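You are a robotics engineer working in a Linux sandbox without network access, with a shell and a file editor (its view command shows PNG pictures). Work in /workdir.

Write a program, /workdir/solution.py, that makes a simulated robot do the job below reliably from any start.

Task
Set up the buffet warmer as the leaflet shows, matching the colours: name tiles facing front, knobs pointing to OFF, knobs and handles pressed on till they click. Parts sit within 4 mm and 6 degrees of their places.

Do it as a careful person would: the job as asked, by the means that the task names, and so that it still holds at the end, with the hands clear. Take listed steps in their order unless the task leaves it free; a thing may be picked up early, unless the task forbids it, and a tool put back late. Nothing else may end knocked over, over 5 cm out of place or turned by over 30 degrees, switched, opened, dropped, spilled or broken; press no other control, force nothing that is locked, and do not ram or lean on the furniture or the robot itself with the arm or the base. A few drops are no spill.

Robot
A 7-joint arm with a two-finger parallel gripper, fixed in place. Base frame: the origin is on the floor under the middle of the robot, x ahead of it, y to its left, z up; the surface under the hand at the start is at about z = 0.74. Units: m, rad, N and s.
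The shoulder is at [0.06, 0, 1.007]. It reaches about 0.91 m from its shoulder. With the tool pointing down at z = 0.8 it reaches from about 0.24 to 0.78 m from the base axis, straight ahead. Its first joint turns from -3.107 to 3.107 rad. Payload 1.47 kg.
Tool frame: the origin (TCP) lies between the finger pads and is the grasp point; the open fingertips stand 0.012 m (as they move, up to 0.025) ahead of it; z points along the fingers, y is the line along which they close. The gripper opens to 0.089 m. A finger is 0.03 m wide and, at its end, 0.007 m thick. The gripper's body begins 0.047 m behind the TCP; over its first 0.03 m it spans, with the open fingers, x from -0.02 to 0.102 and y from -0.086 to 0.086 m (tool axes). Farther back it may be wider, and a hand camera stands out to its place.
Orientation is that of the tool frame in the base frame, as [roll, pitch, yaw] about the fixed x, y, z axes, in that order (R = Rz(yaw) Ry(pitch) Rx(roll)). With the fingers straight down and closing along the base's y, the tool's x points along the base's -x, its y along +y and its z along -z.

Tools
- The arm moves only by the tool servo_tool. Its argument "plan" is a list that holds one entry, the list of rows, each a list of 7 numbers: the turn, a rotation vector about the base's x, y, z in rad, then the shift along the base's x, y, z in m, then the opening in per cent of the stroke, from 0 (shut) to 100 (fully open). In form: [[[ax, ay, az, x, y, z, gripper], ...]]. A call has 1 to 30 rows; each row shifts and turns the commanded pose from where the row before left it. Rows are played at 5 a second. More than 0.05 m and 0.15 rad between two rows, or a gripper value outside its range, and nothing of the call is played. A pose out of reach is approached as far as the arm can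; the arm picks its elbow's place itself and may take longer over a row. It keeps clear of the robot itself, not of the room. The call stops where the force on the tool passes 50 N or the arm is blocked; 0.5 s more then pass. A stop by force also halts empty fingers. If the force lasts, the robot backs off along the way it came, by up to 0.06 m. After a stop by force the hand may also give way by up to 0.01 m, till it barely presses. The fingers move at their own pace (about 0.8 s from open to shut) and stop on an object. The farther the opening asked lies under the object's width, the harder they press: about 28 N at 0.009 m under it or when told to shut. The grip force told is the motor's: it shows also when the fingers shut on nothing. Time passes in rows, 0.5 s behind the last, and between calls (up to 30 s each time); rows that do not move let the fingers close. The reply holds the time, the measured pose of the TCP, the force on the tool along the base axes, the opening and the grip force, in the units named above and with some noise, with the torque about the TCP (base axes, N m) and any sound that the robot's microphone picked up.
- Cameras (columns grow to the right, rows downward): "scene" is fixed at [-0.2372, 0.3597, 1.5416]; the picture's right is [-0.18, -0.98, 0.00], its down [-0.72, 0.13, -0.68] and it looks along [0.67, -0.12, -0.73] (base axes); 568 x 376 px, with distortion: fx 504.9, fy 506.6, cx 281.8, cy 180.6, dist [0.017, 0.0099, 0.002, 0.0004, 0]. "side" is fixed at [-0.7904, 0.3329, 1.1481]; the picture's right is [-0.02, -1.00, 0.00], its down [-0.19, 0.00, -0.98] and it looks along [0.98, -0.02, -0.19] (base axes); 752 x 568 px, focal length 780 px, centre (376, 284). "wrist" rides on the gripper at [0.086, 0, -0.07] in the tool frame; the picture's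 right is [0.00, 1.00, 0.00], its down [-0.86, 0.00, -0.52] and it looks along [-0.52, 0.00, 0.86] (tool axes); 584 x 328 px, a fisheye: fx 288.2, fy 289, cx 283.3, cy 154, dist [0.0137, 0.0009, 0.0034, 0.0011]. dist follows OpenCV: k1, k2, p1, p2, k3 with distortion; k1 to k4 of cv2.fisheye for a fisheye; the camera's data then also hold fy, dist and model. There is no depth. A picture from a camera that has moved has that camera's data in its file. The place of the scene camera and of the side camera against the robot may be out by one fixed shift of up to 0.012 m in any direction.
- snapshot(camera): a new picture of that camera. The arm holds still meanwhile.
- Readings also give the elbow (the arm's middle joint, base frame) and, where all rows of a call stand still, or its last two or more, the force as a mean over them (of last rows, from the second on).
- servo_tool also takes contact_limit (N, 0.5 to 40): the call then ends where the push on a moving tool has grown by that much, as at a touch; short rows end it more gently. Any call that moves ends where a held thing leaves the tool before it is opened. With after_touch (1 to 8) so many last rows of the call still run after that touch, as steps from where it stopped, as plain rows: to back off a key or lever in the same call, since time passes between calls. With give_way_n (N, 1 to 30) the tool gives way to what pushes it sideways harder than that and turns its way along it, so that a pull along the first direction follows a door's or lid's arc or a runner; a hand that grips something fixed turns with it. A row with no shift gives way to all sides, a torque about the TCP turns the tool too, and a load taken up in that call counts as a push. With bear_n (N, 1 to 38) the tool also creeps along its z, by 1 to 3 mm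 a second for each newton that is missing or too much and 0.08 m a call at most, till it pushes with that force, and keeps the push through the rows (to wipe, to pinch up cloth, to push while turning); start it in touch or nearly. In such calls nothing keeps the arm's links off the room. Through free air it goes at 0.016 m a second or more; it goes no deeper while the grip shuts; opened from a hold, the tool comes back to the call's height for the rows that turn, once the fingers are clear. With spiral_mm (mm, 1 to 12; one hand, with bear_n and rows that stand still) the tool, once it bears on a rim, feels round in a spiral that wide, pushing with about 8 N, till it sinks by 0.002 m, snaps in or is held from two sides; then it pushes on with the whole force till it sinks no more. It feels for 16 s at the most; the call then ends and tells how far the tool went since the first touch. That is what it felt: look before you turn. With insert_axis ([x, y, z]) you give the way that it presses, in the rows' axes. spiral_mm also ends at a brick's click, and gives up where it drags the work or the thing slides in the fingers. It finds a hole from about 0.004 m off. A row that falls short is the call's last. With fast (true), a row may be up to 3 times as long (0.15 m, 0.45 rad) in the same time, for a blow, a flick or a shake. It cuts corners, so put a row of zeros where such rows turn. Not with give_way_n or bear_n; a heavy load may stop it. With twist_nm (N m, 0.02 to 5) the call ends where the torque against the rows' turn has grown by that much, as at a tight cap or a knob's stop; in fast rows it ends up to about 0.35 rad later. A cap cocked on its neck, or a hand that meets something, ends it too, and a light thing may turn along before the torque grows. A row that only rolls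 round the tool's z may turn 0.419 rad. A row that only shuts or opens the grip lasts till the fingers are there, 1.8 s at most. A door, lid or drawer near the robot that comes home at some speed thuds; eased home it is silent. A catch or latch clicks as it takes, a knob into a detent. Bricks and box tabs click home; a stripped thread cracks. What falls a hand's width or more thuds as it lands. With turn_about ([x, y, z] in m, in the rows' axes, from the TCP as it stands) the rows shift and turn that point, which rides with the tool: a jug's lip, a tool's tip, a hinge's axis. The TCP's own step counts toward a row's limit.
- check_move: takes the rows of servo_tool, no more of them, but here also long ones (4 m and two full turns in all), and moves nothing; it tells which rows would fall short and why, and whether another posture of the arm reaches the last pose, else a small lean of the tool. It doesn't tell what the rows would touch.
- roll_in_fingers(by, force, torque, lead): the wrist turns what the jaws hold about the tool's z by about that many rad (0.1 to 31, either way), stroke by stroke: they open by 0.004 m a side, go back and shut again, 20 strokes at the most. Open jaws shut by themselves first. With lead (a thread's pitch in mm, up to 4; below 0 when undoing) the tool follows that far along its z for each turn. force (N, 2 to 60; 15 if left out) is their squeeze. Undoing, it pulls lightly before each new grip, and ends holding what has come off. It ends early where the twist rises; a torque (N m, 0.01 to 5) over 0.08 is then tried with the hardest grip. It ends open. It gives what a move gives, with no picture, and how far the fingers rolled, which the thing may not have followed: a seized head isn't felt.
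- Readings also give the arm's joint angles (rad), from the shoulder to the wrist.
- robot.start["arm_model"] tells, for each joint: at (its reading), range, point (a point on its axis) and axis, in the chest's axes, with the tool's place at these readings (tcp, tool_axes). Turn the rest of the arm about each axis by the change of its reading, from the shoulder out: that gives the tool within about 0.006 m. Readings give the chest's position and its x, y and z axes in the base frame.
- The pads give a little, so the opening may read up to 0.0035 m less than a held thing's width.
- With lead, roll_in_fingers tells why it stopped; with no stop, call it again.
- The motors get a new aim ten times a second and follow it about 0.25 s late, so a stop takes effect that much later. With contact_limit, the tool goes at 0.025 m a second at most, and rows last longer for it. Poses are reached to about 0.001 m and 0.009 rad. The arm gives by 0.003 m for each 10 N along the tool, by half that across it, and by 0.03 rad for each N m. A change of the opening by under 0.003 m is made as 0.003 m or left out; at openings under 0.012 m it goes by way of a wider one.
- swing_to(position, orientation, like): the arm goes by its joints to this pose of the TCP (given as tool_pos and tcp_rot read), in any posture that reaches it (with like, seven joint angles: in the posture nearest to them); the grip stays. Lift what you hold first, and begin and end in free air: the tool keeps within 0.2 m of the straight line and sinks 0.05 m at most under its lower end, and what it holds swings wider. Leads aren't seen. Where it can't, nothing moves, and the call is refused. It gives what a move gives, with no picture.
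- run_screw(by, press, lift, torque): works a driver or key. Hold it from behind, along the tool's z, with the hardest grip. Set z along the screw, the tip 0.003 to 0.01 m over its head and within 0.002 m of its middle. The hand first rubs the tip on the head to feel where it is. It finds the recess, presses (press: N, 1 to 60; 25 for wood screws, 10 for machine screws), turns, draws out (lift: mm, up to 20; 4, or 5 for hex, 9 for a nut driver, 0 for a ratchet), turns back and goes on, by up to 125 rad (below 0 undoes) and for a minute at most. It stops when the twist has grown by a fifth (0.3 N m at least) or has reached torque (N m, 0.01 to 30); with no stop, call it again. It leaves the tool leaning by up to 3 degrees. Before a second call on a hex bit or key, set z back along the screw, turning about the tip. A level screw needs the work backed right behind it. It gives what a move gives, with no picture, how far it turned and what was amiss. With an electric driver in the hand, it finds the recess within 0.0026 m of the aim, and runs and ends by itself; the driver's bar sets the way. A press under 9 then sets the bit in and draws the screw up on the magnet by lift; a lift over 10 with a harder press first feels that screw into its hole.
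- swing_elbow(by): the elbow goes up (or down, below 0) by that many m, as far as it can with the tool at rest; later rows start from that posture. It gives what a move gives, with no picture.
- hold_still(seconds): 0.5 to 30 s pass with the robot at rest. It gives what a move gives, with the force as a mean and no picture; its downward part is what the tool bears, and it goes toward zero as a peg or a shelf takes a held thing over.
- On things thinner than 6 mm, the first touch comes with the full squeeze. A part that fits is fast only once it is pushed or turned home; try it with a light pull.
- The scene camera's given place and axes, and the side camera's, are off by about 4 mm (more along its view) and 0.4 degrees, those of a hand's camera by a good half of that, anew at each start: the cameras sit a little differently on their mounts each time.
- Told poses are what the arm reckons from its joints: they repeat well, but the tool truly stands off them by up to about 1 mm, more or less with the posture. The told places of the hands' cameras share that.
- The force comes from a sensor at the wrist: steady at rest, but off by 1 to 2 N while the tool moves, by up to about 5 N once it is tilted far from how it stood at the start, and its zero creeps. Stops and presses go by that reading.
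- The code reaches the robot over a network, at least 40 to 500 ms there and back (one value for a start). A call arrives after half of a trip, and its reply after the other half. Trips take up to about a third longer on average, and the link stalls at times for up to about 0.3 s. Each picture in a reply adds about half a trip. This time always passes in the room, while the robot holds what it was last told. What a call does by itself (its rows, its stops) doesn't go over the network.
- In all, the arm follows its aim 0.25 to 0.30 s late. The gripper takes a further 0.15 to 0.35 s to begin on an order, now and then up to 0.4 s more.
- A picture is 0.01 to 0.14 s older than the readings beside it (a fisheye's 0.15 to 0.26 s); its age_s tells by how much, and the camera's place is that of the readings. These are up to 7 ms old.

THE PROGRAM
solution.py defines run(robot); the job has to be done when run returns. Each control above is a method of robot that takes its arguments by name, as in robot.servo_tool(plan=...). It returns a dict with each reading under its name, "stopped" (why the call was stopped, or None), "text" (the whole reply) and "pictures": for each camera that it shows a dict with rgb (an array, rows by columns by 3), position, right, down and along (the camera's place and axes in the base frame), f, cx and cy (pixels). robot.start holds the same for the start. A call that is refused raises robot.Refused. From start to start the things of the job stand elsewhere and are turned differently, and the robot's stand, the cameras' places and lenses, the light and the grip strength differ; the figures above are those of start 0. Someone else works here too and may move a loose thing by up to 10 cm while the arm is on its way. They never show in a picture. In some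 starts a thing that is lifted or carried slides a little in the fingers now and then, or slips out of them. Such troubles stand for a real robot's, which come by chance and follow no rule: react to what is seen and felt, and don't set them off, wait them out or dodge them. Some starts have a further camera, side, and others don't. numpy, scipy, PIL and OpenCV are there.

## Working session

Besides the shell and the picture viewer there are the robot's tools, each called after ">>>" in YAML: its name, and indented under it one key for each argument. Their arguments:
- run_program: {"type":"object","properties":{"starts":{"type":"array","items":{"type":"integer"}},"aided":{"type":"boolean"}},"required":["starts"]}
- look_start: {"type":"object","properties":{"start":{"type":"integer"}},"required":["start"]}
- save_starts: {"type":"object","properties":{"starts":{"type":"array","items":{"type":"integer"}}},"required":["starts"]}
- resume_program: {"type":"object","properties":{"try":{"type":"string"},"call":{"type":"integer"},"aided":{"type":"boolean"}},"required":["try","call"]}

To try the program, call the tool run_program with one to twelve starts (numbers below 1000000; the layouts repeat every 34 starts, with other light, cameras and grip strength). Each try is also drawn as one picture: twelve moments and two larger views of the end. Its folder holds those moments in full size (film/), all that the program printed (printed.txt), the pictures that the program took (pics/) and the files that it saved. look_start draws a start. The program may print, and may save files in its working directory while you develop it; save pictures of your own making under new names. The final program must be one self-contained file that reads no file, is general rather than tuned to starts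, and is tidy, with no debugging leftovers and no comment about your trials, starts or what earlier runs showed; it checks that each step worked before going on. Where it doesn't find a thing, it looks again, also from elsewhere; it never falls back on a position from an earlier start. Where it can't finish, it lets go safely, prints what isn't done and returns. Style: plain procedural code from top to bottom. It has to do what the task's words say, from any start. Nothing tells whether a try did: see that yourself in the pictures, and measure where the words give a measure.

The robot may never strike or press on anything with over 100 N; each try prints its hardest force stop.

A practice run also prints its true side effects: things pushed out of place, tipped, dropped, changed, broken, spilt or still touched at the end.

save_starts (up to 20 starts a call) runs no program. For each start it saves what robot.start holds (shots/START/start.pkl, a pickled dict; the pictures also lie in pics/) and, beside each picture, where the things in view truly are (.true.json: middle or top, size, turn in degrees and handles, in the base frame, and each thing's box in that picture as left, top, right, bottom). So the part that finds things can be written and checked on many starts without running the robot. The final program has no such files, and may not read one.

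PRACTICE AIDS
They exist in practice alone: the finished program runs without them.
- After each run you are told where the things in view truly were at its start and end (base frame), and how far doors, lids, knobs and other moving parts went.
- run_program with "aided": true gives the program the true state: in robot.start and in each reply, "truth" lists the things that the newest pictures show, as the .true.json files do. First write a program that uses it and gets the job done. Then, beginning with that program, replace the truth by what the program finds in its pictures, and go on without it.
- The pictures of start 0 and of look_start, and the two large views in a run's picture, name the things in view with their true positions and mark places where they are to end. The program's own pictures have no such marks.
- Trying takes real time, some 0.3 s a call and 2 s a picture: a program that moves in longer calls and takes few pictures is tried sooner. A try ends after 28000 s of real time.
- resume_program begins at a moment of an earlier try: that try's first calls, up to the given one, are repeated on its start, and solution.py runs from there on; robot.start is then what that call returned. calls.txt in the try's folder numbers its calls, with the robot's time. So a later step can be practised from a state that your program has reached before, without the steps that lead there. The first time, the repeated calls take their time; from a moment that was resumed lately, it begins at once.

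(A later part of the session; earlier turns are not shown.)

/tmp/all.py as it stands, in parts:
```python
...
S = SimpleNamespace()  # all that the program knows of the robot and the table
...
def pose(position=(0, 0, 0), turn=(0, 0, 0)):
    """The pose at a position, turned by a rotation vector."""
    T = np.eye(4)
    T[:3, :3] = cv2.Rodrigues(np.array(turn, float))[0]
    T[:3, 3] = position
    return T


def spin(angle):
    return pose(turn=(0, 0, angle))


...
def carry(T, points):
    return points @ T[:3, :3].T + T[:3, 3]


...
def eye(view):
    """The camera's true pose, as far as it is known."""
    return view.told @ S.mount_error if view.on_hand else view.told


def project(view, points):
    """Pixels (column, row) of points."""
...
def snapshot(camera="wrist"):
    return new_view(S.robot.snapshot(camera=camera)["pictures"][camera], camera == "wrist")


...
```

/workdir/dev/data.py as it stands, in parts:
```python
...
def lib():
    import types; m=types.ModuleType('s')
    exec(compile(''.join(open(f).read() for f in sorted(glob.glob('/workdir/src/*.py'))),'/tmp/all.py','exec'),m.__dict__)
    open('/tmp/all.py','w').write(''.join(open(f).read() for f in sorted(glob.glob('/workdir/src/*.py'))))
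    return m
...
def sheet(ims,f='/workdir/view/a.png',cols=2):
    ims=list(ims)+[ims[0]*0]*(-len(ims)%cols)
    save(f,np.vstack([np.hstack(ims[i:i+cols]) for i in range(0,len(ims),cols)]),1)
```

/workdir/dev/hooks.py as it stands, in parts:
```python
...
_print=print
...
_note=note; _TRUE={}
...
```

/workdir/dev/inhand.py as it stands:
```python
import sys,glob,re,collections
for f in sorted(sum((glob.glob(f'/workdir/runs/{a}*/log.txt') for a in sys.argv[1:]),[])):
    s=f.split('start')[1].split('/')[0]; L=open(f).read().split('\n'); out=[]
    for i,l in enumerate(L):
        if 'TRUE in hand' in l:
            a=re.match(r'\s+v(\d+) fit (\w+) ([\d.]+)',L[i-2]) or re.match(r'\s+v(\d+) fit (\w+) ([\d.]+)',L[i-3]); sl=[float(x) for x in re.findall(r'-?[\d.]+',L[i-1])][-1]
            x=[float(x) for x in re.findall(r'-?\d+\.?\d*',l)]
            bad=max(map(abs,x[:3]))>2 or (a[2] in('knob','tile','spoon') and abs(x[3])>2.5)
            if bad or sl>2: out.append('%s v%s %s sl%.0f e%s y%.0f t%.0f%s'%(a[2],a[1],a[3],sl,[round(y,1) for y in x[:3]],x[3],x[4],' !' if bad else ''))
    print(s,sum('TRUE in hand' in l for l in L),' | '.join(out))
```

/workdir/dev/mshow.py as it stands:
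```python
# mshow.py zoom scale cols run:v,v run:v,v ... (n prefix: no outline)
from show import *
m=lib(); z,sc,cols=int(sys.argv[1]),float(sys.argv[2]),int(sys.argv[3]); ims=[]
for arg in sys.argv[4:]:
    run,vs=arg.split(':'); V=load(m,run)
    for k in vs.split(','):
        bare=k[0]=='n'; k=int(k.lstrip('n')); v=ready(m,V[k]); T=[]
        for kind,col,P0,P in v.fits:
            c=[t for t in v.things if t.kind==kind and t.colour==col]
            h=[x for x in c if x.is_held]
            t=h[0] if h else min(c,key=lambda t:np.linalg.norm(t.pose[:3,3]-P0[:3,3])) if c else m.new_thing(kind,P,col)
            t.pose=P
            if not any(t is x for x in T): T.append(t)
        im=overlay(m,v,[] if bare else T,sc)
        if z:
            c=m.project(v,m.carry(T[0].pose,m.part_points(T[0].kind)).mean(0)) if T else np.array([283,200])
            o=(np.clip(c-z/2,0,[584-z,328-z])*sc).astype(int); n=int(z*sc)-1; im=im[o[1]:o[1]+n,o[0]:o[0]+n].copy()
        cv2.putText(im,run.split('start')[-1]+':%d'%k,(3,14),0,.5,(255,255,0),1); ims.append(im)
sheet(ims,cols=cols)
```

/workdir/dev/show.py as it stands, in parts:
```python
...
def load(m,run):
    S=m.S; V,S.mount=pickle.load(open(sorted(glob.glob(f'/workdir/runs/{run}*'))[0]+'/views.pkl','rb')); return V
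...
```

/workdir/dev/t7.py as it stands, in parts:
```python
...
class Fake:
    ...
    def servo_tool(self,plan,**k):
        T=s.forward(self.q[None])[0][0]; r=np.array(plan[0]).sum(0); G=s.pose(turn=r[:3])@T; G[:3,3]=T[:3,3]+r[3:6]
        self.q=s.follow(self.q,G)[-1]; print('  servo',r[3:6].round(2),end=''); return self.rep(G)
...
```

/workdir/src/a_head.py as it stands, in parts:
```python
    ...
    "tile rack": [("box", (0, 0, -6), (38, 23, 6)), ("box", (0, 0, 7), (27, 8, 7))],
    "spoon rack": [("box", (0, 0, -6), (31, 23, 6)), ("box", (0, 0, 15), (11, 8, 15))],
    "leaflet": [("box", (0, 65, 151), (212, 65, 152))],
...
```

```bash
cd /workdir; echo ==== 20; grep -n "" runs/016_start20/log.txt | sed -n '/TAKE tile yellow/,$p' | cut -c1-200 | grep -v "above 1[0-9]" | head -60;  grep -n "" runs/016_start20/log.txt | sed -n '/TAKE tile red/,$p' | grep above | head -12; grep -n "" runs/016_start20/log.txt | sed -n '/TAKE knob/,/TAKE crock/p' | cut -c1-200 | head -80
```

```text
==== 20
195:t871 TAKE tile yellow cost 2.8 w6 grip z [ 0.3 -0.  -0.9] x [ 0.9 -0.   0.3] at [ -52.  -253.8   11.8] r[ 0.   0.  -3.5] [ 1.   0.2 -0.   2.1 -0.4  0.9  2. ]
196:    v61 fit tile 0.84 d [0.  0.1 0. ] t [0.  0.  0.3] [ -52.  -253.7   11.8] r[ 0.   0.  -3.2]
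197:      shows 0.45
198:    t898 play {} asked [0. 0. 0.] went [0.  0.1 0. ] F [ 1.1 -0.3  0.7] gap 6.0 |  
199:    v62 fit tile 0.00 d [0. 0. 0.] t [0. 0. 0.] in hand
200:      slid [-0. -0.  0.]
201:      TRUE in hand-est [-0.5 -0.1 -0.3] yaw -0.3 tilt 0
202:    v62 fit warmer 0.74 d [-0.2 -0.4 -0.1] t [0. 0. 0.] [-0.  0.  0.] r[0. 0. 0.]
203:      above -0.3 F [ 0.6 -0.1  0.9] off [ 0.5 -0.2]
204:    t918 play {'bear_n': 5, 'insert_axis': [0, 0, -1]} asked [0. 0. 0.] went [ 0.5  0.5 -0.2] F [ 0.  -1.2  5.3] gap 6.0 |  
205:    t920 NEWPOS yellow name tile [424. 515. 794.] tilt 0 yaw -42.0 tool [428.8 510.9 822.2] was []
206:    v63 SITS tile yellow True 0.86 [-0.5  0.4 -0.1] [ 0.6 -0.3  0.3]
207:      TRUE placed-est [-0.9  0.3 -0.1] yaw -0.2 tilt 0
208:    v64 fit tile 0.97 d [ 0.9 -1.2  0. ] t [ 0.   0.  -0.4] [-202.1 -245.1   11.9] r[ 0.   0.  -3.2]
209:      shows 0.95
210:t928 TAKE tile red cost 1.1 w6 grip z [ 0.3  0.  -0.9] x [-0.9  0.  -0.3] at [-202.1 -245.1   11.9] r[ 0.   0.  -3.2] [ 1.3  0.3 -0.   1.9 -0.3  1.1 -0.9]
211:    v65 fit tile 0.88 d [0.1 0.7 0. ] t [ 0.   0.  -0.6] [-202.1 -244.4   11.9] r[ 0.   0.  -3.8]
212:      shows 0.58
213:    t948 play {} asked [0. 0. 0.] went [-0.1  0.1  0.1] F [ 0.8 -0.3  0.4] gap 6.0 |  
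214:    v66 fit tile 0.51 d [-0.1 -0.  -0.1] t [ 0. -0.  0.] in hand
215:      slid [-0.1 -0.  20.9]
216:      TRUE in hand-est [  0.6  -0.5 -21.9] yaw -0.1 tilt 1
217:    v66 fit warmer 0.51 d [-0.9  0.2 -0.1] t [ 0.  0. -0.] [0. 0. 0.] r[0. 0. 0.]
218:      above -8.3 F [ 0.6 -0.3  1.2] off [-0. -0.]
219:      above -8.2 F [ 1.  -0.5  1.2] off [0.8 0.9]
220:      above -8.4 F [ 0.6 -0.2  1.5] off [0.3 0.1]
221:      above -8.2 F [ 0.7 -0.3  1. ] off [ 0.1 -0.2]
222:      above -8.4 F [ 1.  -0.6  1.2] off [0.5 0.1]
223:      above -8.4 F [ 0.8 -0.5  1.3] off [0.3 0.4]
224:      above -8.4 F [ 1.  -0.5  1.2] off [0.3 0.1]
225:      above -8.3 F [ 0.8 -0.5  1.3] off [-0.5  0.1]
226:      above -8.2 F [ 0.5 -0.5  1.1] off [ 0.4 -0.1]
227:      above -8.3 F [ 0.7 -0.1  1. ] off [-0.4 -0.2]
228:      above -8.4 F [ 0.6 -0.2  0.9] off [0.5 0.6]
229:      above -8.3 F [ 1.  -0.2  0.6] off [0.1 0.4]
230:      above -8.4 F [ 0.9 -0.3  1.3] off [-0.3  0.4]
231:      above -8.1 F [ 0.6 -0.6  1.3] off [0.5 0.2]
232:      above -8.1 F [ 0.2 -0.4  1.2] off [-0.2  0.8]
233:      above -8.4 F [ 0.8 -0.7  1. ] off [-0.5 -0.4]
234:      above -8.5 F [ 0.6 -0.1  1.3] off [-0.9 -0.4]
235:      above -8.4 F [ 0.5 -0.8  1.4] off [0.5 0.4]
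236:      above -8.3 F [ 0.7 -0.5  1.1] off [-0.1  0.3]
237:      above -8.3 F [ 0.5 -0.8  0.9] off [-0.2 -0.2]
238:      above -8.4 F [ 1.  -0.3  0.8] off [-0.7  0.3]
239:      above -12.2 F [ 2.4 -1.6  1.4] off [ 0.6 -0.8]
240:      above -8.4 F [ 0.9 -0.3  1.3] off [0.5 0.1]
241:      above -8.2 F [ 0.9 -0.3  0.7] off [0.3 0.6]
242:      above -8.4 F [ 0.8 -0.6  1.4] off [0.7 0.6]
243:      above -8.2 F [ 0.5 -0.7  1.4] off [ 0.7 -0.3]
244:      above -8.3 F [ 0.6 -0.1  0.6] off [ 0.4 -0.2]
245:      above -8.4 F [ 0.7 -0.3  0.9] off [-0.3  0.4]
246:      above -8.4 F [0.5 0.  1.1] off [0.2 0.1]
247:      above -8.4 F [0.9 0.1 1.2] off [-0.2  0.8]
248:      above -8.4 F [ 0.7 -0.2  1.2] off [-0.5  0. ]
249:      above -8.3 F [ 0.5 -0.4  0.8] off [-0.3 -0.4]
250:      above -8.2 F [ 0.8 -0.4  1. ] off [0.2 0.2]
251:      above -8.4 F [0.7 0.  1.5] off [0.7 0.2]
252:      above -8.4 F [0.5 0.  1. ] off [ 0.4 -0.1]
253:      above -8.3 F [ 0.4 -0.2  1.2] off [-0.2  0.2]
254:      above -8.3 F [ 0.9 -0.1  0.8] off [0.  0.2]
218:      above -8.3 F [ 0.6 -0.3  1.2] off [-0. -0.]
219:      above -8.2 F [ 1.  -0.5  1.2] off [0.8 0.9]
220:      above -8.4 F [ 0.6 -0.2  1.5] off [0.3 0.1]
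221:      above -8.2 F [ 0.7 -0.3  1. ] off [ 0.1 -0.2]
222:      above -8.4 F [ 1.  -0.6  1.2] off [0.5 0.1]
223:      above -8.4 F [ 0.8 -0.5  1.3] off [0.3 0.4]
224:      above -8.4 F [ 1.  -0.5  1.2] off [0.3 0.1]
225:      above -8.3 F [ 0.8 -0.5  1.3] off [-0.5  0.1]
226:      above -8.2 F [ 0.5 -0.5  1.1] off [ 0.4 -0.1]
227:      above -8.3 F [ 0.7 -0.1  1. ] off [-0.4 -0.2]
228:      above -8.4 F [ 0.6 -0.2  0.9] off [0.5 0.6]
229:      above -8.3 F [ 1.  -0.2  0.6] off [0.1 0.4]
35:t256 TAKE knob None cost 1.5 w30 grip z [-0.   0.2 -1. ] x [-0.3  1.   0.2] at [-129.8 -180.7   -0.1] r[  0.    0.  -57.1] [ 1.   0.3 -0.1  2.1 -0.2  0.7  1. ]
36:    v20 fit knob 0.59 d [ 0.2 -0.1  0. ] t [0. 0. 0.] [-129.6 -180.8   -0.1] r[  0.    0.  -57.1]
37:      shows 0.50
38:    t276 play {} asked [0. 0. 0.] went [-0.1 -0.1  0. ] F [ 0.2 -0.7 -0.1] gap 29.6 |  
39:    v21 fit knob 0.44 d [ 0.  -0.  -0.2] t [-0. -0.  0.] in hand
40:      slid [ 0.  -0.  -0.2]
41:      TRUE in hand-est [-0.2 -0.2  0.6] yaw 0.5 tilt 0
42:    v21 fit warmer 0.85 d [ 0.4  0.3 -0. ] t [ 0.  0. -0.] [-0.  0.  0.] r[0. 0. 0.]
43:      above 9.6 F [ 0.4 -0.2  0. ] off [-0.   0.6]
44:      above 11.3 F [ 0.4 -0.3  0.6] off [0.4 0.8]
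45:      above 2.0 F [ 0.  -0.3  0.2] off [ 0.1 -0.5]
46:    t312 play {'bear_n': 8, 'insert_axis': [0, 0, -1]} asked [0. 0. 0.] went [ 0.3  0.5 -0.2] F [-3.6 -4.3  8.8] gap 29.6 |  
47:    t314 play {'bear_n': 13, 'insert_axis': [0, 0, -1]} asked [-0.5 -0.6  0. ] went [-0.1  0.  -0.1] F [-3.9 -5.2 14. ] gap 29.6 |  
48:    t316 play {'bear_n': 17, 'insert_axis': [0, 0, -1]} asked [-0.6 -0.7  0. ] went [ 0.   0.  -0.1] F [-5.  -5.6 17.9] gap 29.6 |  
49:    t318 play {'bear_n': 21, 'insert_axis': [0, 0, -1]} asked [-0.7 -0.8  0. ] went [-0.5 -0.2 -0.9] F [-4.9 -5.4 21.4] gap 29.6 |  heard: snap
50:    t322 NEWPOS white heat knob [467. 476. 782.] tilt 0 yaw -42.0 tool [466.3 474.7 803.5] was [array([332., 500., 750.]), array([384., 435., 750.]), array([421., 384., 750.])]
51:    v22 SITS knob None True 0.56 [-0.1 -0.1  0.5] [ 0.1 -0.3 -0. ]
52:      pointer True -0.5
53:      TRUE placed-est [ 0.2 -0.  -0.1] yaw -0.3 tilt 0
54:    v23 fit knob 0.71 d [0.7 0.  0. ] t [0. 0. 0.] [-211.3 -166.8   -0.1] r[ 0.   0.  58.2]
55:      shows 0.72
56:t338 TAKE knob None cost 1.5 w30 grip z [-0.   0.3 -1. ] x [-0.   1.   0.3] at [-211.3 -166.8   -0.1] r[ 0.   0.  58.6] [ 0.9  0.3  0.1  2.   0.3  0.6 -1.1]
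57:    v24 fit knob 0.76 d [ 0.1 -0.   0. ] t [0. 0. 0.] [-211.2 -166.8   -0.1] r[ 0.   0.  58.6]
58:      shows 0.82
59:    t354 NEWPOS white heat knob [268. 537. 750.] tilt 0 yaw 23.0 tool [333.  496.8 774.8] was []
60:    t355 play {} asked [0. 0. 0.] went [-0.3  0.3  0.2] F [ 0.  -0.4  0.2] gap 0.0 |  
61:a knob: the fingers did not get hold of it
62:t371 known warmer:0.00 table:0.00 leaflet:0.00 crock:0.47 crock:0.69 crock:0.82 lid:1.27 lid:1.23 lid:1.19 spoon:1.07 spoon:1.12 spoon:1.20 tile:0.93 tile:1.17 tile:1.19 handle:1.10 handle:1.09 kno
63:    v28 fit knob 0.73 d [-0.1 -0.2  0. ] t [0. 0. 0.] [ -68.5 -194.4   -0.1] r[ 0.  0. 77.]
64:      shows 0.82
65:t385 TAKE knob None cost 2.9 w30 grip z [ 0.1  0.1 -1. ] x [0.7 0.7 0.2] at [ -68.5 -194.4   -0.1] r[ 0.   0.  77.1] [ 0.7  0.2  0.1  2.2  0.2  0.6 -0.8]
66:    v29 fit knob 0.75 d [0.8 0.1 0. ] t [0. 0. 0.] [ -67.7 -194.4   -0.1] r[ 0.   0.  77.1]
67:      shows 0.78
68:    t404 play {} asked [0. 0. 0.] went [0. 0. 0.] F [ 0.3 -0.8  0.7] gap 30.0 |  
69:    v30 fit knob 0.28 d [-0.5 -0.  -0.4] t [-0.  -0.1  0. ] in hand
70:      slid [-0.5 -0.  -0.4]
71:      TRUE in hand-est [-0.1 -0.2 -0.2] yaw 0.7 tilt 0
72:    v30 fit warmer 0.86 d [-0.1 -0.2  0.2] t [ 0.  0. -0.] [-0.  0.  0.] r[ 0.  0. -0.]
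73:      above 5.3 F [ 2.5  0.1 -0.8] off [0.1 0. ]
74:      above 11.3 F [ 0.7 -1.1  0.7] off [-0.3  0.3]
75:      above 2.1 F [ 1.1 -0.5  0.7] off [0.3 0.1]
76:    t440 play {'bear_n': 8, 'insert_axis': [0, 0, -1]} asked [0. 0. 0.] went [ 0.8  0.  -0.6] F [-0.5 -1.7  6.8] gap 30.0 |  
77:    t442 play {'bear_n': 13, 'insert_axis': [0, 0, -1]} asked [-0.2 -0.2  0. ] went [ 0.1  0.  -0.1] F [-3.4 -4.  12.8] gap 30.0 |  
78:    t444 play {'bear_n': 17, 'insert_axis': [0, 0, -1]} asked [-0.7 -0.5  0. ] went [ 0.   0.  -0.1] F [-3.8 -5.4 16.6] gap 30.0 |  
79:    t446 play {'bear_n': 21, 'insert_axis': [0, 0, -1]} asked [-0.7 -0.7  0. ] went [-0.8 -0.1 -0.8] F [-6.5 -6.5 22.1] gap 29.6 |  heard: snap
80:    t450 NEWPOS white heat knob [560. 393. 782.] tilt 0 yaw -36.0 tool [559.5 392.8 803.6] was [array([421., 384., 750.]), array([467., 476., 782.])]
81:    v31 SITS knob None True 0.52 [0.1 0.2 0.1] [-0.1 -0.2  0. ]
82:      pointer True 5.7
83:      TRUE placed-est [-0.2  0.  -0.1] yaw 5.7 tilt 0
84:    v32 fit knob 0.81 d [0.3 0.  0. ] t [ 0.  0. -0.] [-283.4 -181.8   -0.1] r[ 0.   0.  64.7]
85:      shows 0.86
86:t459 TAKE knob None cost 6.4 w30 grip z [ 0.2 -0.  -1. ] x [ 1.  -0.   0.2] at [-283.4 -181.8   -0.1] r[ 0.   0.  64.3] [ 1.3  0.4 -0.1  1.9 -0.2  0.7  1. ]
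87:    v33 fit knob 0.77 d [0.2 0.  0. ] t [ 0.  0. -0.] [-283.1 -181.8   -0.1] r[ 0.   0.  64.3]
88:      shows 0.80
89:    t476 play {} asked [0. 0. 0.] went [0.  0.  0.3] F [ 0.4 -0.5  0.2] gap 30.0 |  
90:    v34 fit knob 0.36 d [-0.3 -0.  -0.5] t [ 0.  -0.1 -0. ] in hand
91:      slid [-0.3  0.  -0.5]
92:      TRUE in hand-est [ 0.2 -0.3  0.8] yaw -0.2 tilt 0
93:    v34 fit warmer 0.75 d [0.  0.1 0.1] t [0. 0. 0.] [0. 0. 0.] r[ 0.  0. -0.]
94:      above 1.8 F [ 0.4 -0.4  0.7] off [ 0.4 -0.1]
95:    t498 play {'bear_n': 8, 'insert_axis': [0, 0, -1]} asked [0. 0. 0.] went [ 0.3  0.3 -0.1] F [-2.7 -1.5  7.1] gap 30.0 |  
96:    t500 play {'bear_n': 13, 'insert_axis': [0, 0, -1]} asked [-0.5 -0.2  0. ] went [-0.1  0.  -0.1] F [-4.1 -2.7 12.4] gap 30.0 |  
97:    t502 play {'bear_n': 17, 'insert_axis': [0, 0, -1]} asked [-0.7 -0.3  0. ] went [ 0.   0.1 -0.1] F [-6.5 -3.5 16.7] gap 30.0 |  
98:    t504 play {'bear_n': 21, 'insert_axis': [0, 0, -1]} asked [-1.  -0.5  0. ] went [-0.7 -0.3 -1. ] F [-6.5 -3.5 21.4] gap 30.0 |  heard: snap
99:    t508 NEWPOS white heat knob [654. 310. 782.] tilt 0 yaw -42.0 tool [652.5 310.4 803.3] was [array([560., 393., 782.])]
100:    v35 SITS knob None True 0.57 [-0.1 -0.2  0.4] [ 0.4 -0.3 -0. ]
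101:      pointer True 1.8
102:      TRUE placed-est [ 0.2  0.6 -0.2] yaw -0.3 tilt 0
103:    v36 fit crock 0.68 d [1.1 0.1 0. ] t [0. 0. 0.] [-316.2  -97.5   -0.2] r[ 0.   0.  -3.4]
104:      shows 0.69
105:t518 TAKE crock yellow cost 1.2 w7 grip z [-0.1 -0.  -1. ] x [-0.  1. -0.] at [-316.2  -97.5   -0.2] r[ 0.   0.  -3.4] [1.1 0.7 0.  1.2 0.1 1.2 0. ]
```

```bash
cd /workdir/dev; python mshow.py 0 1 3 016_start41:81,82,85 016_start30:85,86,91 016_start20:62,65,66; cd ..; grep -n "" runs/016_start41/log.txt | sed -n '355,$p' | grep -v above | cut -c1-200; grep -n "" runs/016_start30/log.txt | sed -n '322,$p' | cut -c1-200 | tail -32
```

```text
322:      above 29.2 F [-0.2  0.   1. ] off [0.2 0. ]
323:      above 29.2 F [-0.1  0.1  0.9] off [-0.2 -0.3]
324:      above 29.2 F [-0.1  0.2  0.7] off [ 0.5 -0.4]
325:      above 29.2 F [-0.1  0.1  0.9] off [ 0.4 -0.7]
326:      above 29.1 F [-0.2  0.   0.8] off [-0.1 -0.3]
327:      above 29.0 F [0.1 0.1 0.6] off [ 0.2 -0.3]
328:      above 29.0 F [-0.1  0.   0.7] off [ 0.3 -0.4]
329:      above 28.7 F [-0.1  0.1  0.6] off [ 0.1 -0.1]
330:    t1424 play {} asked [0.  0.  9.4] went [-0.1  0.1  9.8] F [0.1 0.1 0. ] gap 7.1 | stopped in row 2: the held thing left the tool; the commande 
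331:red spoon: it is not in the fingers
332:    v93 fit warmer 0.71 d [0.  0.3 0. ] t [0. 0. 0.] [0. 0. 0.] r[0. 0. 0.]
333:    t1559 NEWPOS red buffet spoon [122.  -6. 151.] tilt 89 yaw 134.0 tool [ 343.6  262.9 1069.5] was []
334:    t1559 play {} asked [-183.1   25.8   -6.7] went [-183.8   26.    -7.2] F [0.1 0.1 0. ] gap 0.0 | stopped in row 8: the held thing left the tool; the commande heard: thud
335:    t1561 NEWPOS red buffet spoon [130.   8. 143.] tilt 89 yaw 139.0 tool [ 340.2  257.7 1177.8] was [array([122.,  -6., 151.])]
336:    t1561 play {} asked [ -2.8  -4.8 107.9] went [ -3.4  -5.2 108.3] F [0.  0.2 0. ] gap 0.0 |  heard: thud
337:t1565 known warmer:0.00 table:0.00 leaflet:0.00 crock:0.46 crock:0.69 crock:0.57 lid:1.23 lid:1.23 lid:1.14 spoon:1.06 spoon:1.03 tile:0.90 tile:0.95 tile:1.02 handle:1.04 handle:0.91 knob:1.13 kn
338:red spoon: it was not found
339:red spoon: it was not found
```

View /workdir/view/a.png

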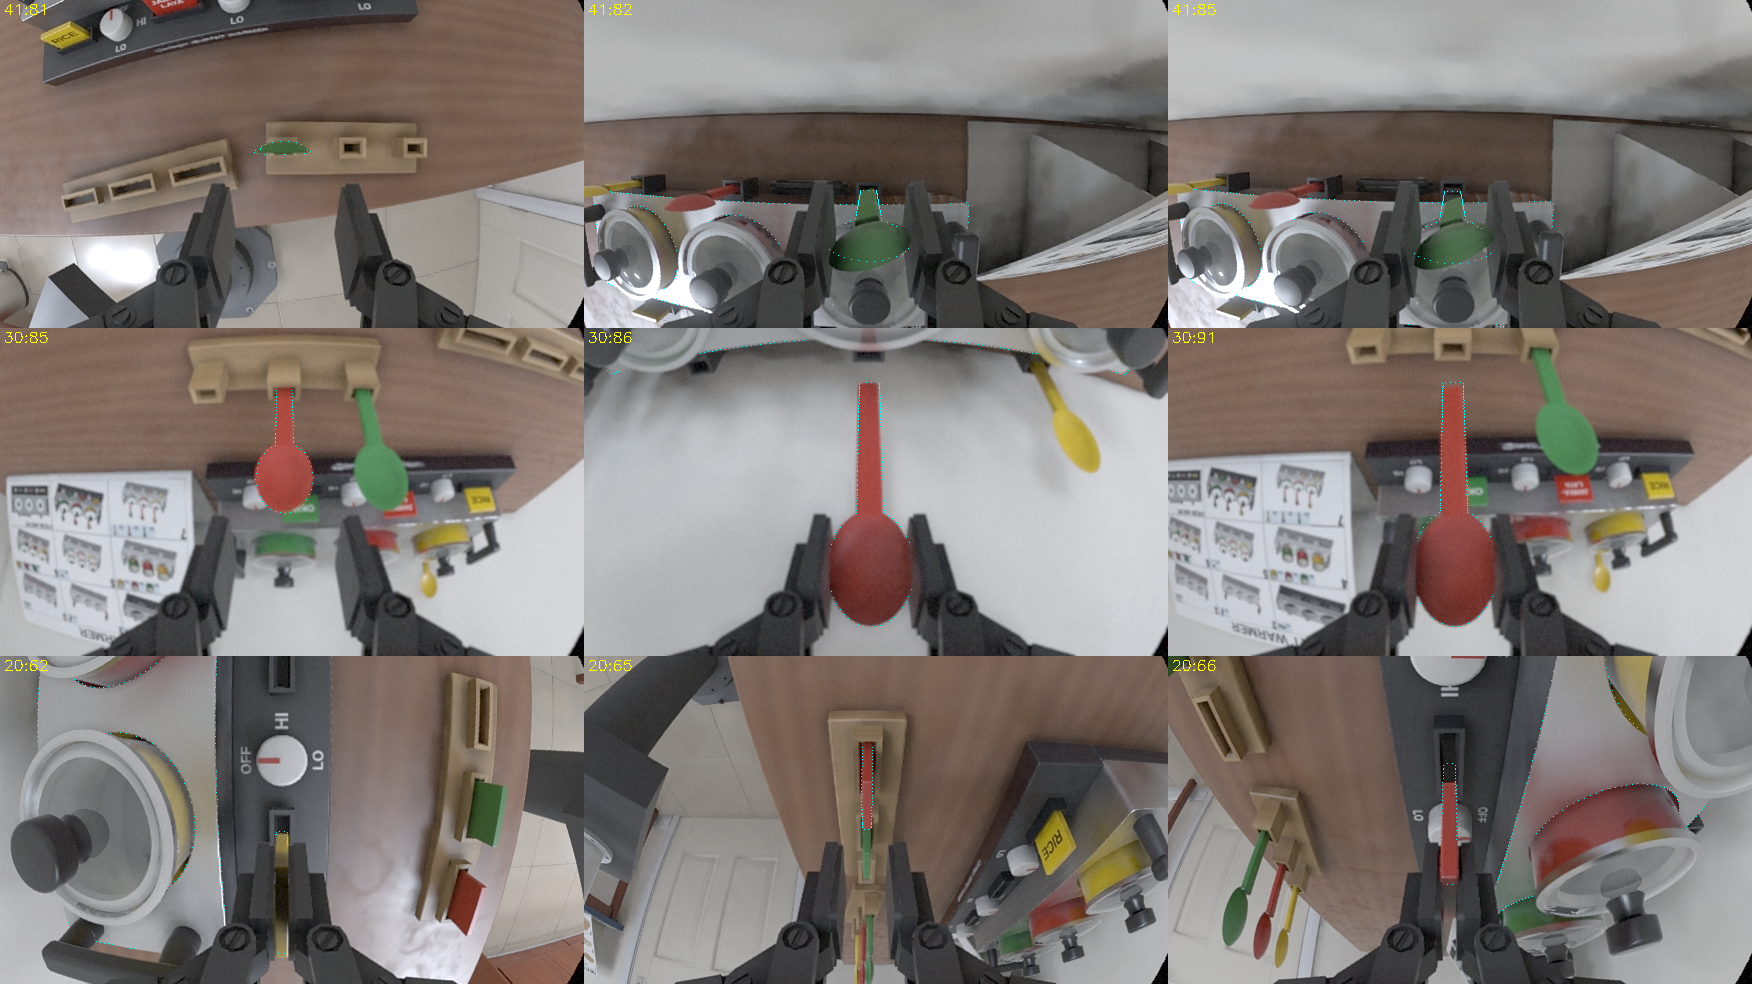

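```bash
cd /workdir; cat dev/taps.py; python dev/taps.py 016 | cut -c1-250; python dev/taps.py 015 | grep -i spoon | cut -c1-250
```

```text
import sys,glob,re,collections
R=collections.defaultdict(list)
for f in sorted(sum((glob.glob(f'/workdir/runs/{a}*/log.txt') for a in sys.argv[1:]),[])):
    cur=None; s=f.split('start')[1].split('/')[0]
    for l in open(f):
        x=re.match(r't\d+ TAKE (\w+)',l)
        if x: cur=[s,0]; R[x[1]].append(cur)
        if l.strip().startswith('above') and cur: cur[1]+=1
for k,v in R.items(): print(k,len(v),'first tap',sum(n==1 for s,n in v),'others',[(s,n) for s,n in v if n>1])
handle 32 first tap 23 others [('15', 3), ('19', 3), ('2', 4), ('20', 3), ('30', 5), ('41', 3), ('47', 5)]
knob 22 first tap 13 others [('15', 3), ('15', 3), ('2', 9), ('2', 3), ('20', 3), ('20', 3), ('27', 3), ('30', 6)]
crock 22 first tap 21 others []
lid 22 first tap 20 others [('41', 3)]
tile 20 first tap 14 others [('15', 4), ('15', 22), ('20', 191), ('27', 4), ('30', 3), ('41', 3)]
spoon 17 first tap 14 others [('2', 3), ('30', 58), ('41', 58)]
spoon 8 first tap 3 others []
```

```bash
cd /workdir; python dev/inhand.py 016 | cut -c1-200; grep -h -B3 -A12 "not in the fingers" runs/016_start47/log.txt | cut -c1-220
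```

```text
12 0 
15 15 tile v57 0.58 sl18 e[-0.1, -0.0, -18.2] y0 t0 ! | tile v61 0.59 sl20 e[-0.0, 0.1, -20.1] y0 t1 !
17 0 
19 0 
2 15 
20 16 crock v42 0.18 sl-0 e[-1.3, 0.3, -2.2] y-120 t1 ! | tile v66 0.51 sl21 e[0.6, -0.5, -21.9] y-0 t1 ! | tile v69 0.50 sl20 e[-0.4, -0.1, -21.2] y-0 t0 ! | tile v72 0.25 sl25 e[-2.5, -0.4, -24.2] y
27 15 tile v57 0.50 sl18 e[0.0, -0.4, -17.6] y-0 t0 !
3 0 
30 15 crock v54 0.18 sl15 e[0.3, 5.0, -4.3] y97 t7 ! | tile v74 0.48 sl7 e[0.7, -0.2, -1.6] y-0 t3 | spoon v82 0.13 sl1 e[2.1, 1.6, -0.0] y-0 t1 ! | spoon v91 0.61 sl-0 e[-2.1, -0.3, 0.2] y14 t3 !
41 16 lid v54 0.43 sl4 e[-0.9, 0.9, 1.1] y135 t0 | spoon v82 0.47 sl1 e[-1.3, -0.4, -1.7] y15 t1 ! | spoon v85 0.14 sl-0 e[-3.1, 0.4, -1.7] y20 t3 !
47 15 crock v33 0.43 sl5 e[-0.0, -0.0, -0.2] y90 t0
6 0 
      shows 0.87
    t704 play {} asked [0. 0. 0.] went [-0.1  0.1 -0.2] F [-0.1  0.4 -0.3] gap 29.6 |  
    t708 play {'contact_limit': 9} asked [ 0.6  0.  21.8] went [ 1.2  0.3 22.4] F [ 0.   0.3 -0.4] gap 0.0 | stopped in row 5: the held thing left the tool; the commande 
a lid: it is not in the fingers
t718 known warmer:0.00 table:0.00 leaflet:0.00 crock:0.55 crock:0.82 crock:0.72 lid:1.27 lid:1.27 spoon:0.95 spoon:1.01 spoon:1.12 tile:1.15 tile:0.96 tile:1.13 handle:1.05 handle:0.95 knob:1.09 knob:0.99 knob:0.93 lid:1
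    v52 fit lid 0.88 d [ 0.6 -0.   0. ] t [ 0.  0. -0.] [ 333.8 -148.6    0.1] r[0.  0.  0.7]
      shows 0.91
t725 TAKE lid None cost 0.1 w29 grip z [-0.   0.3 -0.9] x [-0.   0.9  0.3] at [ 333.8 -148.6    0.1] r[0.  0.  0.7] [-0.   0.8  0.   1.3  0.   0.7 -0. ]
    v53 fit lid 0.84 d [-0.  -0.2  0. ] t [ 0.  0. -0.] [ 333.7 -148.9    0.1] r[0.  0.  0.7]
      shows 0.86
    t743 play {} asked [0. 0. 0.] went [-0.2 -0.1 -0.2] F [ 0.   0.  -0.2] gap 29.6 |  
    v54 fit lid 0.45 d [ 0.3  0.  -0.1] t [-0.  0.  0.] in hand
      slid [0.3 0.  0.9]
      TRUE in hand-est [-0.4  0.1 -0.6] yaw 133.8 tilt 0
    v54 fit warmer 0.76 d [0. 0. 0.] t [ 0.  0. -0.] [0. 0. 0.] r[0. 0. 0.]
      above -0.7 F [ 0.2  0.2 -0.1] off [ 0. -0.]
```

```bash
cd /workdir; grep -n "" runs/016_start30/calls.txt | awk -F: '$1>0' | grep -E " 10(5[5-9]|6[0-9]|7[0-9]|8[0-9])\." | cut -c1-200 | head -40; head -3 runs/016_start30/calls.txt; ls dev
```

```text
537:537 1056.0 s servo_tool
538:538 1057.1 s servo_tool
539:539 1058.8 s servo_tool
540:540 1060.9 s servo_tool
541:541 1063.6 s servo_tool
542:542 1067.1 s servo_tool
543:543 1069.3 s swing_to
544:544 1070.8 s servo_tool
545:545 1071.0 s snapshot
546:546 1072.8 s servo_tool
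547:547 1074.1 s servo_tool
548:548 1075.2 s servo_tool
549:549 1080.0 s servo_tool
550:550 1081.3 s servo_tool
551:551 1082.4 s servo_tool
552:552 1083.5 s servo_tool
553:553 1086.8 s servo_tool
554:554 1088.0 s servo_tool
555:555 1089.1 s servo_tool
1 9.7 s servo_tool
2 10.0 s snapshot
3 13.7 s swing_to
cal_005_start1.npy
cal_006_start19.npy
cam.py
collect.py
data.py
ed.py
ev.py
fit.py
grid.py
he19.npy
hooks.py
inhand.py
mont.py
mshow.py
none.py
off.py
run_first.py
run_survey.py
seen.py
shape.py
show.py
slides.py
t1.py
t10.py
t11.py
t12.py
t13.py
t14.py
t15.py
t16.py
t17.py
t18.py
t19.py
t2.py
t20.py
t21.py
t22.py
t23.py
t24.py
t25.py
t26.py
t27.py
t28.py
t29.py
t3.py
t30.py
t31.py
t32.py
t33.py
t34.py
t35.py
t36.py
t37.py
t38.py
t39.py
t4.py
t40.py
t41.py
t42.py
t5.py
t6.py
t7.py
t8.py
t9.py
taps.py
truth.py
x_base.py
```

```bash
cd /workdir; cat > dev/x1.py <<'E'

def run(robot):
    S.robot,S.opening,S.white,S.mount_error,S.things,S.held,S.clicked=robot,0,None,np.eye(4),[],None,False
    _note(robot.start); T0=S.tool.copy(); W=spin(np.radians(-42))[:3,:3]
    def say(tag,r):
        t=[t for t in r.get('truth') or [] if t['name']=='red buffet spoon']
        _print(tag,'d',(S.tool[:3,3]-T0[:3,3])@W*1e3,'F',S.force@W,'gap %.1f'%(S.gap*1e3),(r['stopped'] or '')[:25],[( (np.array(x['centre'])-T0[:3,3])@W*1e3,x['tilt'],x['yaw']) for x in t])
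    def pl(rows,**o): return _note(robot.servo_tool(plan=[[[0,0,0,*map(float,x),0] for x in rows]],**o))
    say('start',pl([(0,0,0)]))
    for k in range(4):
        say('push%d'%k,pl([(0,0,-.002)]*30,contact_limit=3))
    robot.snapshot(camera='wrist')
    for f in (2,4,6):
        say('bear%d'%f,pl([(0,0,0)]*8,bear_n=f,insert_axis=[0,0,-1]))
    robot.snapshot(camera='wrist')
E
./mk dev/x1.py
```

```text
(no output)
```

>>> resume_program:
  try: "016_start30"
  call: 548
  aided: true

```text
start 30: the program ran to its end; ended at 1093 s after 10 calls; force stops 0; side effects: bw spoon red is still touched; picture: runs/017_start30/film.png
truly, at the start (base frame, m): buffet warmer middle [0.673, 0.334, 0.783], turned -42.0 degrees; yellow crock middle [0.386, 0.489, 0.778], turned 48.0 degrees; crock lid middle [0.673, -0.054, 0.763], turned -42.0 degrees; yellow name tile middle [0.436, 0.154, 0.774], turned -47.0 degrees; yellow buffet spoon middle [0.627, 0.037, 0.816], turned -45.0 degrees; red crock middle [0.477, 0.589, 0.778], turned -17.0 degrees; crock lid middle [0.916, -0.136, 0.763], turned -157.0 degrees; red name tile middle [0.333, 0.264, 0.774], turned -47.0 degrees; red buffet spoon middle [0.585, 0.08, 0.816], turned -45.0 degrees; green crock middle [0.275, 0.409, 0.778], turned 54.0 degrees; crock lid middle [0.809, -0.011, 0.763], turned 42.0 degrees; green name tile middle [0.385, 0.209, 0.774], turned -47.0 degrees; green buffet spoon middle [0.543, 0.122, 0.816], turned -45.0 degrees; white heat knob middle [0.386, 0.361, 0.75], turned -19.0 degrees; white heat knob middle [0.417, 0.285, 0.75], turned 81.0 degrees; white heat knob middle [0.492, 0.27, 0.75], turned 47.0 degrees
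truly, at the end (base frame, m): buffet warmer middle [0.673, 0.334, 0.783], turned -42.0 degrees; yellow crock middle [0.596, 0.435, 0.803], turned 37.0 degrees; crock lid middle [0.596, 0.436, 0.859], turned -9.0 degrees; yellow name tile middle [0.512, 0.382, 0.794], turned -42.0 degrees; yellow buffet spoon middle [0.645, 0.489, 0.844], turned -42.0 degrees; red crock middle [0.689, 0.352, 0.803], turned -44.0 degrees; crock lid middle [0.782, 0.268, 0.859], turned -153.0 degrees; red name tile middle [0.604, 0.299, 0.794], turned -42.0 degrees; red buffet spoon middle [0.737, 0.407, 0.876], turned -31.0 degrees; green crock middle [0.78, 0.267, 0.803], turned 9.0 degrees; crock lid middle [0.689, 0.352, 0.859], turned 75.0 degrees; green name tile middle [0.698, 0.215, 0.794], turned -42.0 degrees; green buffet spoon middle [0.543, 0.123, 0.816], turned -45.0 degrees; white heat knob middle [0.554, 0.344, 0.782], turned -42.0 degrees; white heat knob middle [0.74, 0.177, 0.782], turned -41.0 degrees; white heat knob middle [0.647, 0.261, 0.782], turned -39.0 degrees
start d [ 0.1 -0.   0.1] F [-0.1  0.2  0.1] gap 33.7  [(array([  1.7,   5.6, -45.9]), 0, -42.0)]
push0 d [  1.3   0.8 -33.7] F [0.2 0.6 1. ] gap 32.8 stopped in row 20: the fo [(array([  1.7,   5.6, -78.9]), 1, -31.0)]
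push1 d [  1.2   0.6 -33.8] F [0.2 0.3 0.8] gap 32.8 stopped in row 3: the for [(array([  1.7,   5.6, -78.9]), 1, -31.0)]
push2 d [  1.2   0.7 -33.8] F [0.1 0.5 0.6] gap 32.8 stopped in row 4: the for [(array([  1.7,   5.6, -78.9]), 1, -31.0)]
push3 d [  1.2   0.6 -33.8] F [0.3 0.4 0.8] gap 32.8 stopped in row 3: the for [(array([  1.7,   5.6, -78.9]), 1, -31.0)]
bear2 d [  1.2   0.6 -33.8] F [0.  0.4 2.3] gap 32.8  [(array([  1.7,   5.6, -78.9]), 1, -31.0)]
bear4 d [  1.3   0.5 -33.9] F [-0.2  0.2  3.4] gap 32.8  [(array([  1.7,   5.6, -79.9]), 1, -31.0)]
bear6 d [  1.3   0.8 -34.1] F [-0.5 -0.3  5.9] gap 32.8  [(array([  1.7,   5.6, -79.9]), 1, -31.0)]
```

```bash
cd /workdir; ls runs/017_start30/pics runs/017_start30/film; python - <<'E'
import cv2,glob,numpy as np
fs=sorted(glob.glob('/workdir/runs/017_start30/pics/*wrist.png'))
ims=[cv2.resize(cv2.imread(f)[0:200,184:384],None,fx=4,fy=4,interpolation=cv2.INTER_CUBIC) for f in fs[-2:]]
cv2.imwrite('/workdir/view/a.png',np.hstack(ims))
E
```

```text
runs/017_start30/film:
00_0s.png
01_53s.png
02_104s.png
03_148s.png
04_187s.png
05_266s.png
06_337s.png
07_473s.png
08_591s.png
09_818s.png
10_957s.png
11_1093s.png

runs/017_start30/pics:
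606_wrist.json
606_wrist.png
610_wrist.json
610_wrist.png
```

View /workdir/view/a.png

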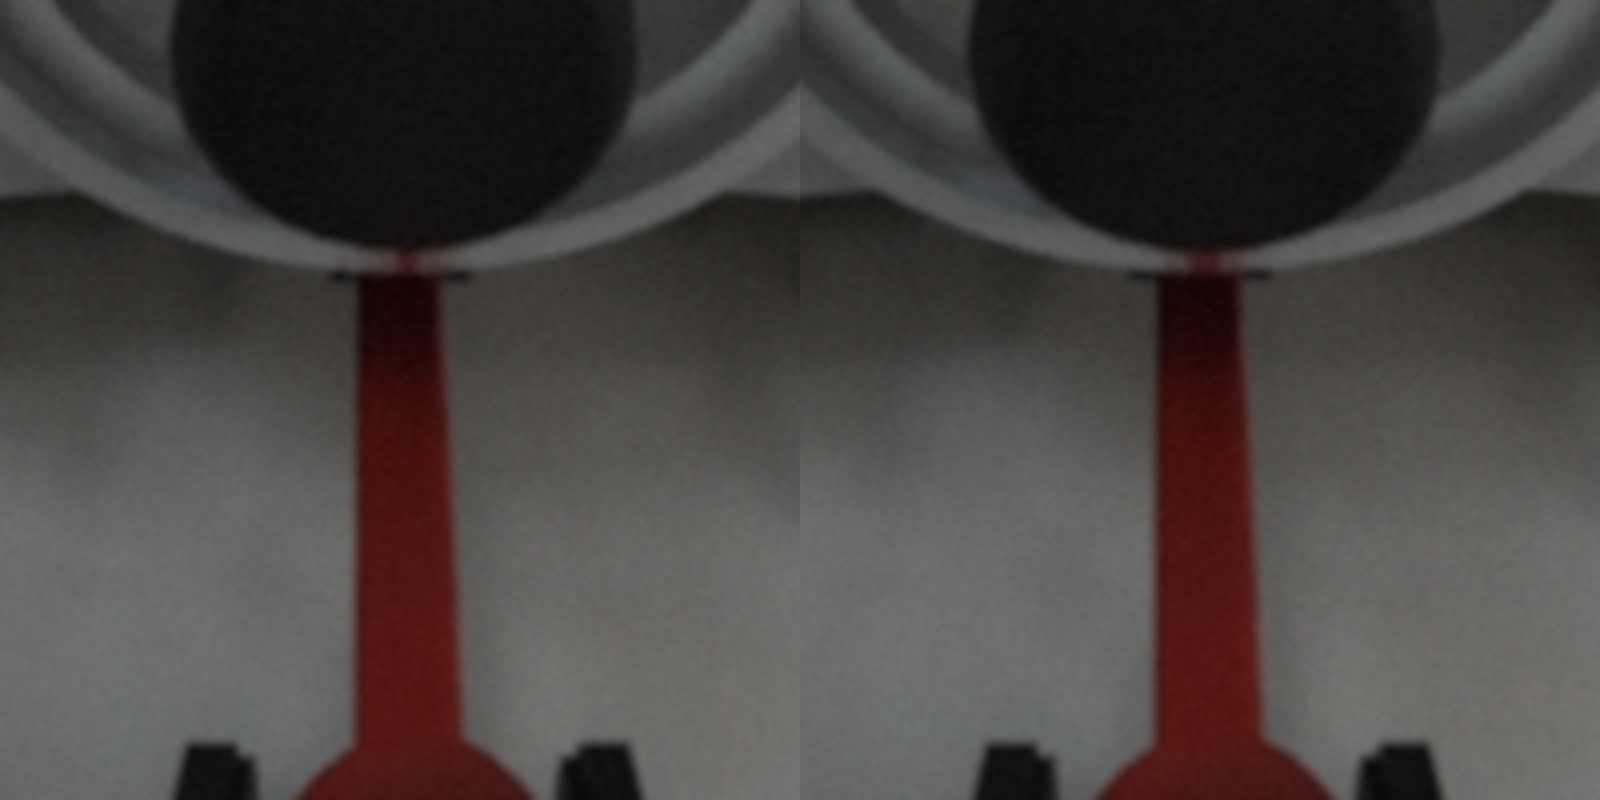

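```bash
cd /workdir/dev; cat > t43.py <<'E'
from show import *
import glob
m=lib(); S=m.S; out=[]
for run in ['016_start41','016_start2','016_start15','016_start27','016_start47','016_start30','016_start20']:
    V=load(m,run)
    for k,v in enumerate(V):
        if not v.on_hand: continue
        W=[t for t in v.things if t.kind=='warmer']
        if not W: continue
        S.mount_error=v.mount_error; E=m.eye(v)
        spots=[('H',W[0].pose@m.pose((x/1e3,.074,.076))) for x in m.WELLS]+[('R',t.pose@m.pose((0,0,.03))) for t in v.things if t.kind=='spoon rack']+[('T',W[0].pose@m.pose((x/1e3-.027,-.095,.046))) for x in m.WELLS]
        for n,T in spots:
            d=E[:3,3]-T[:3,3]; r=np.linalg.norm(d); px=m.project(v,T[:3,3])
            if 60<px[0]<520 and 20<px[1]<175 and not any(t.kind in('spoon','tile') and np.linalg.norm((t.pose[:3,3]-T[:3,3])[:2])<.02 for t in v.things): out.append((n,r/(d[2]/r)**3,run,k,T,r,d[2]/r))
ims=[]
for n in 'HRT':
    for _,_,run,k,T,r,c in sorted([o for o in out if o[0]==n],key=lambda o:o[1])[:4]:
        V=load(m,run); v=V[k]; S.mount_error=v.mount_error
        x,y=np.meshgrid(np.linspace(-.02,.02,400)*(1+(n=='T')*.5),np.linspace(.02,-.02,400)*(1+(n=='T')*.5))
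        px=m.project(v,m.carry(T,np.stack([x,y,0*x],-1))).astype(np.float32)
        im=cv2.remap(v.rgb,px,None,cv2.INTER_CUBIC); im=(255*(im/255.)**.6).astype(np.uint8)
        e=np.linalg.inv(T)@m.eye(v)
        cv2.putText(im,'%s %s:%d %s'%(n,run[9:],k,(e[:3,3]*1e3).round()),(3,14),0,.5,(255,255,0),1); ims.append(im)
sheet(ims,cols=4)
E
python t43.py
```

```text
(no output)
```

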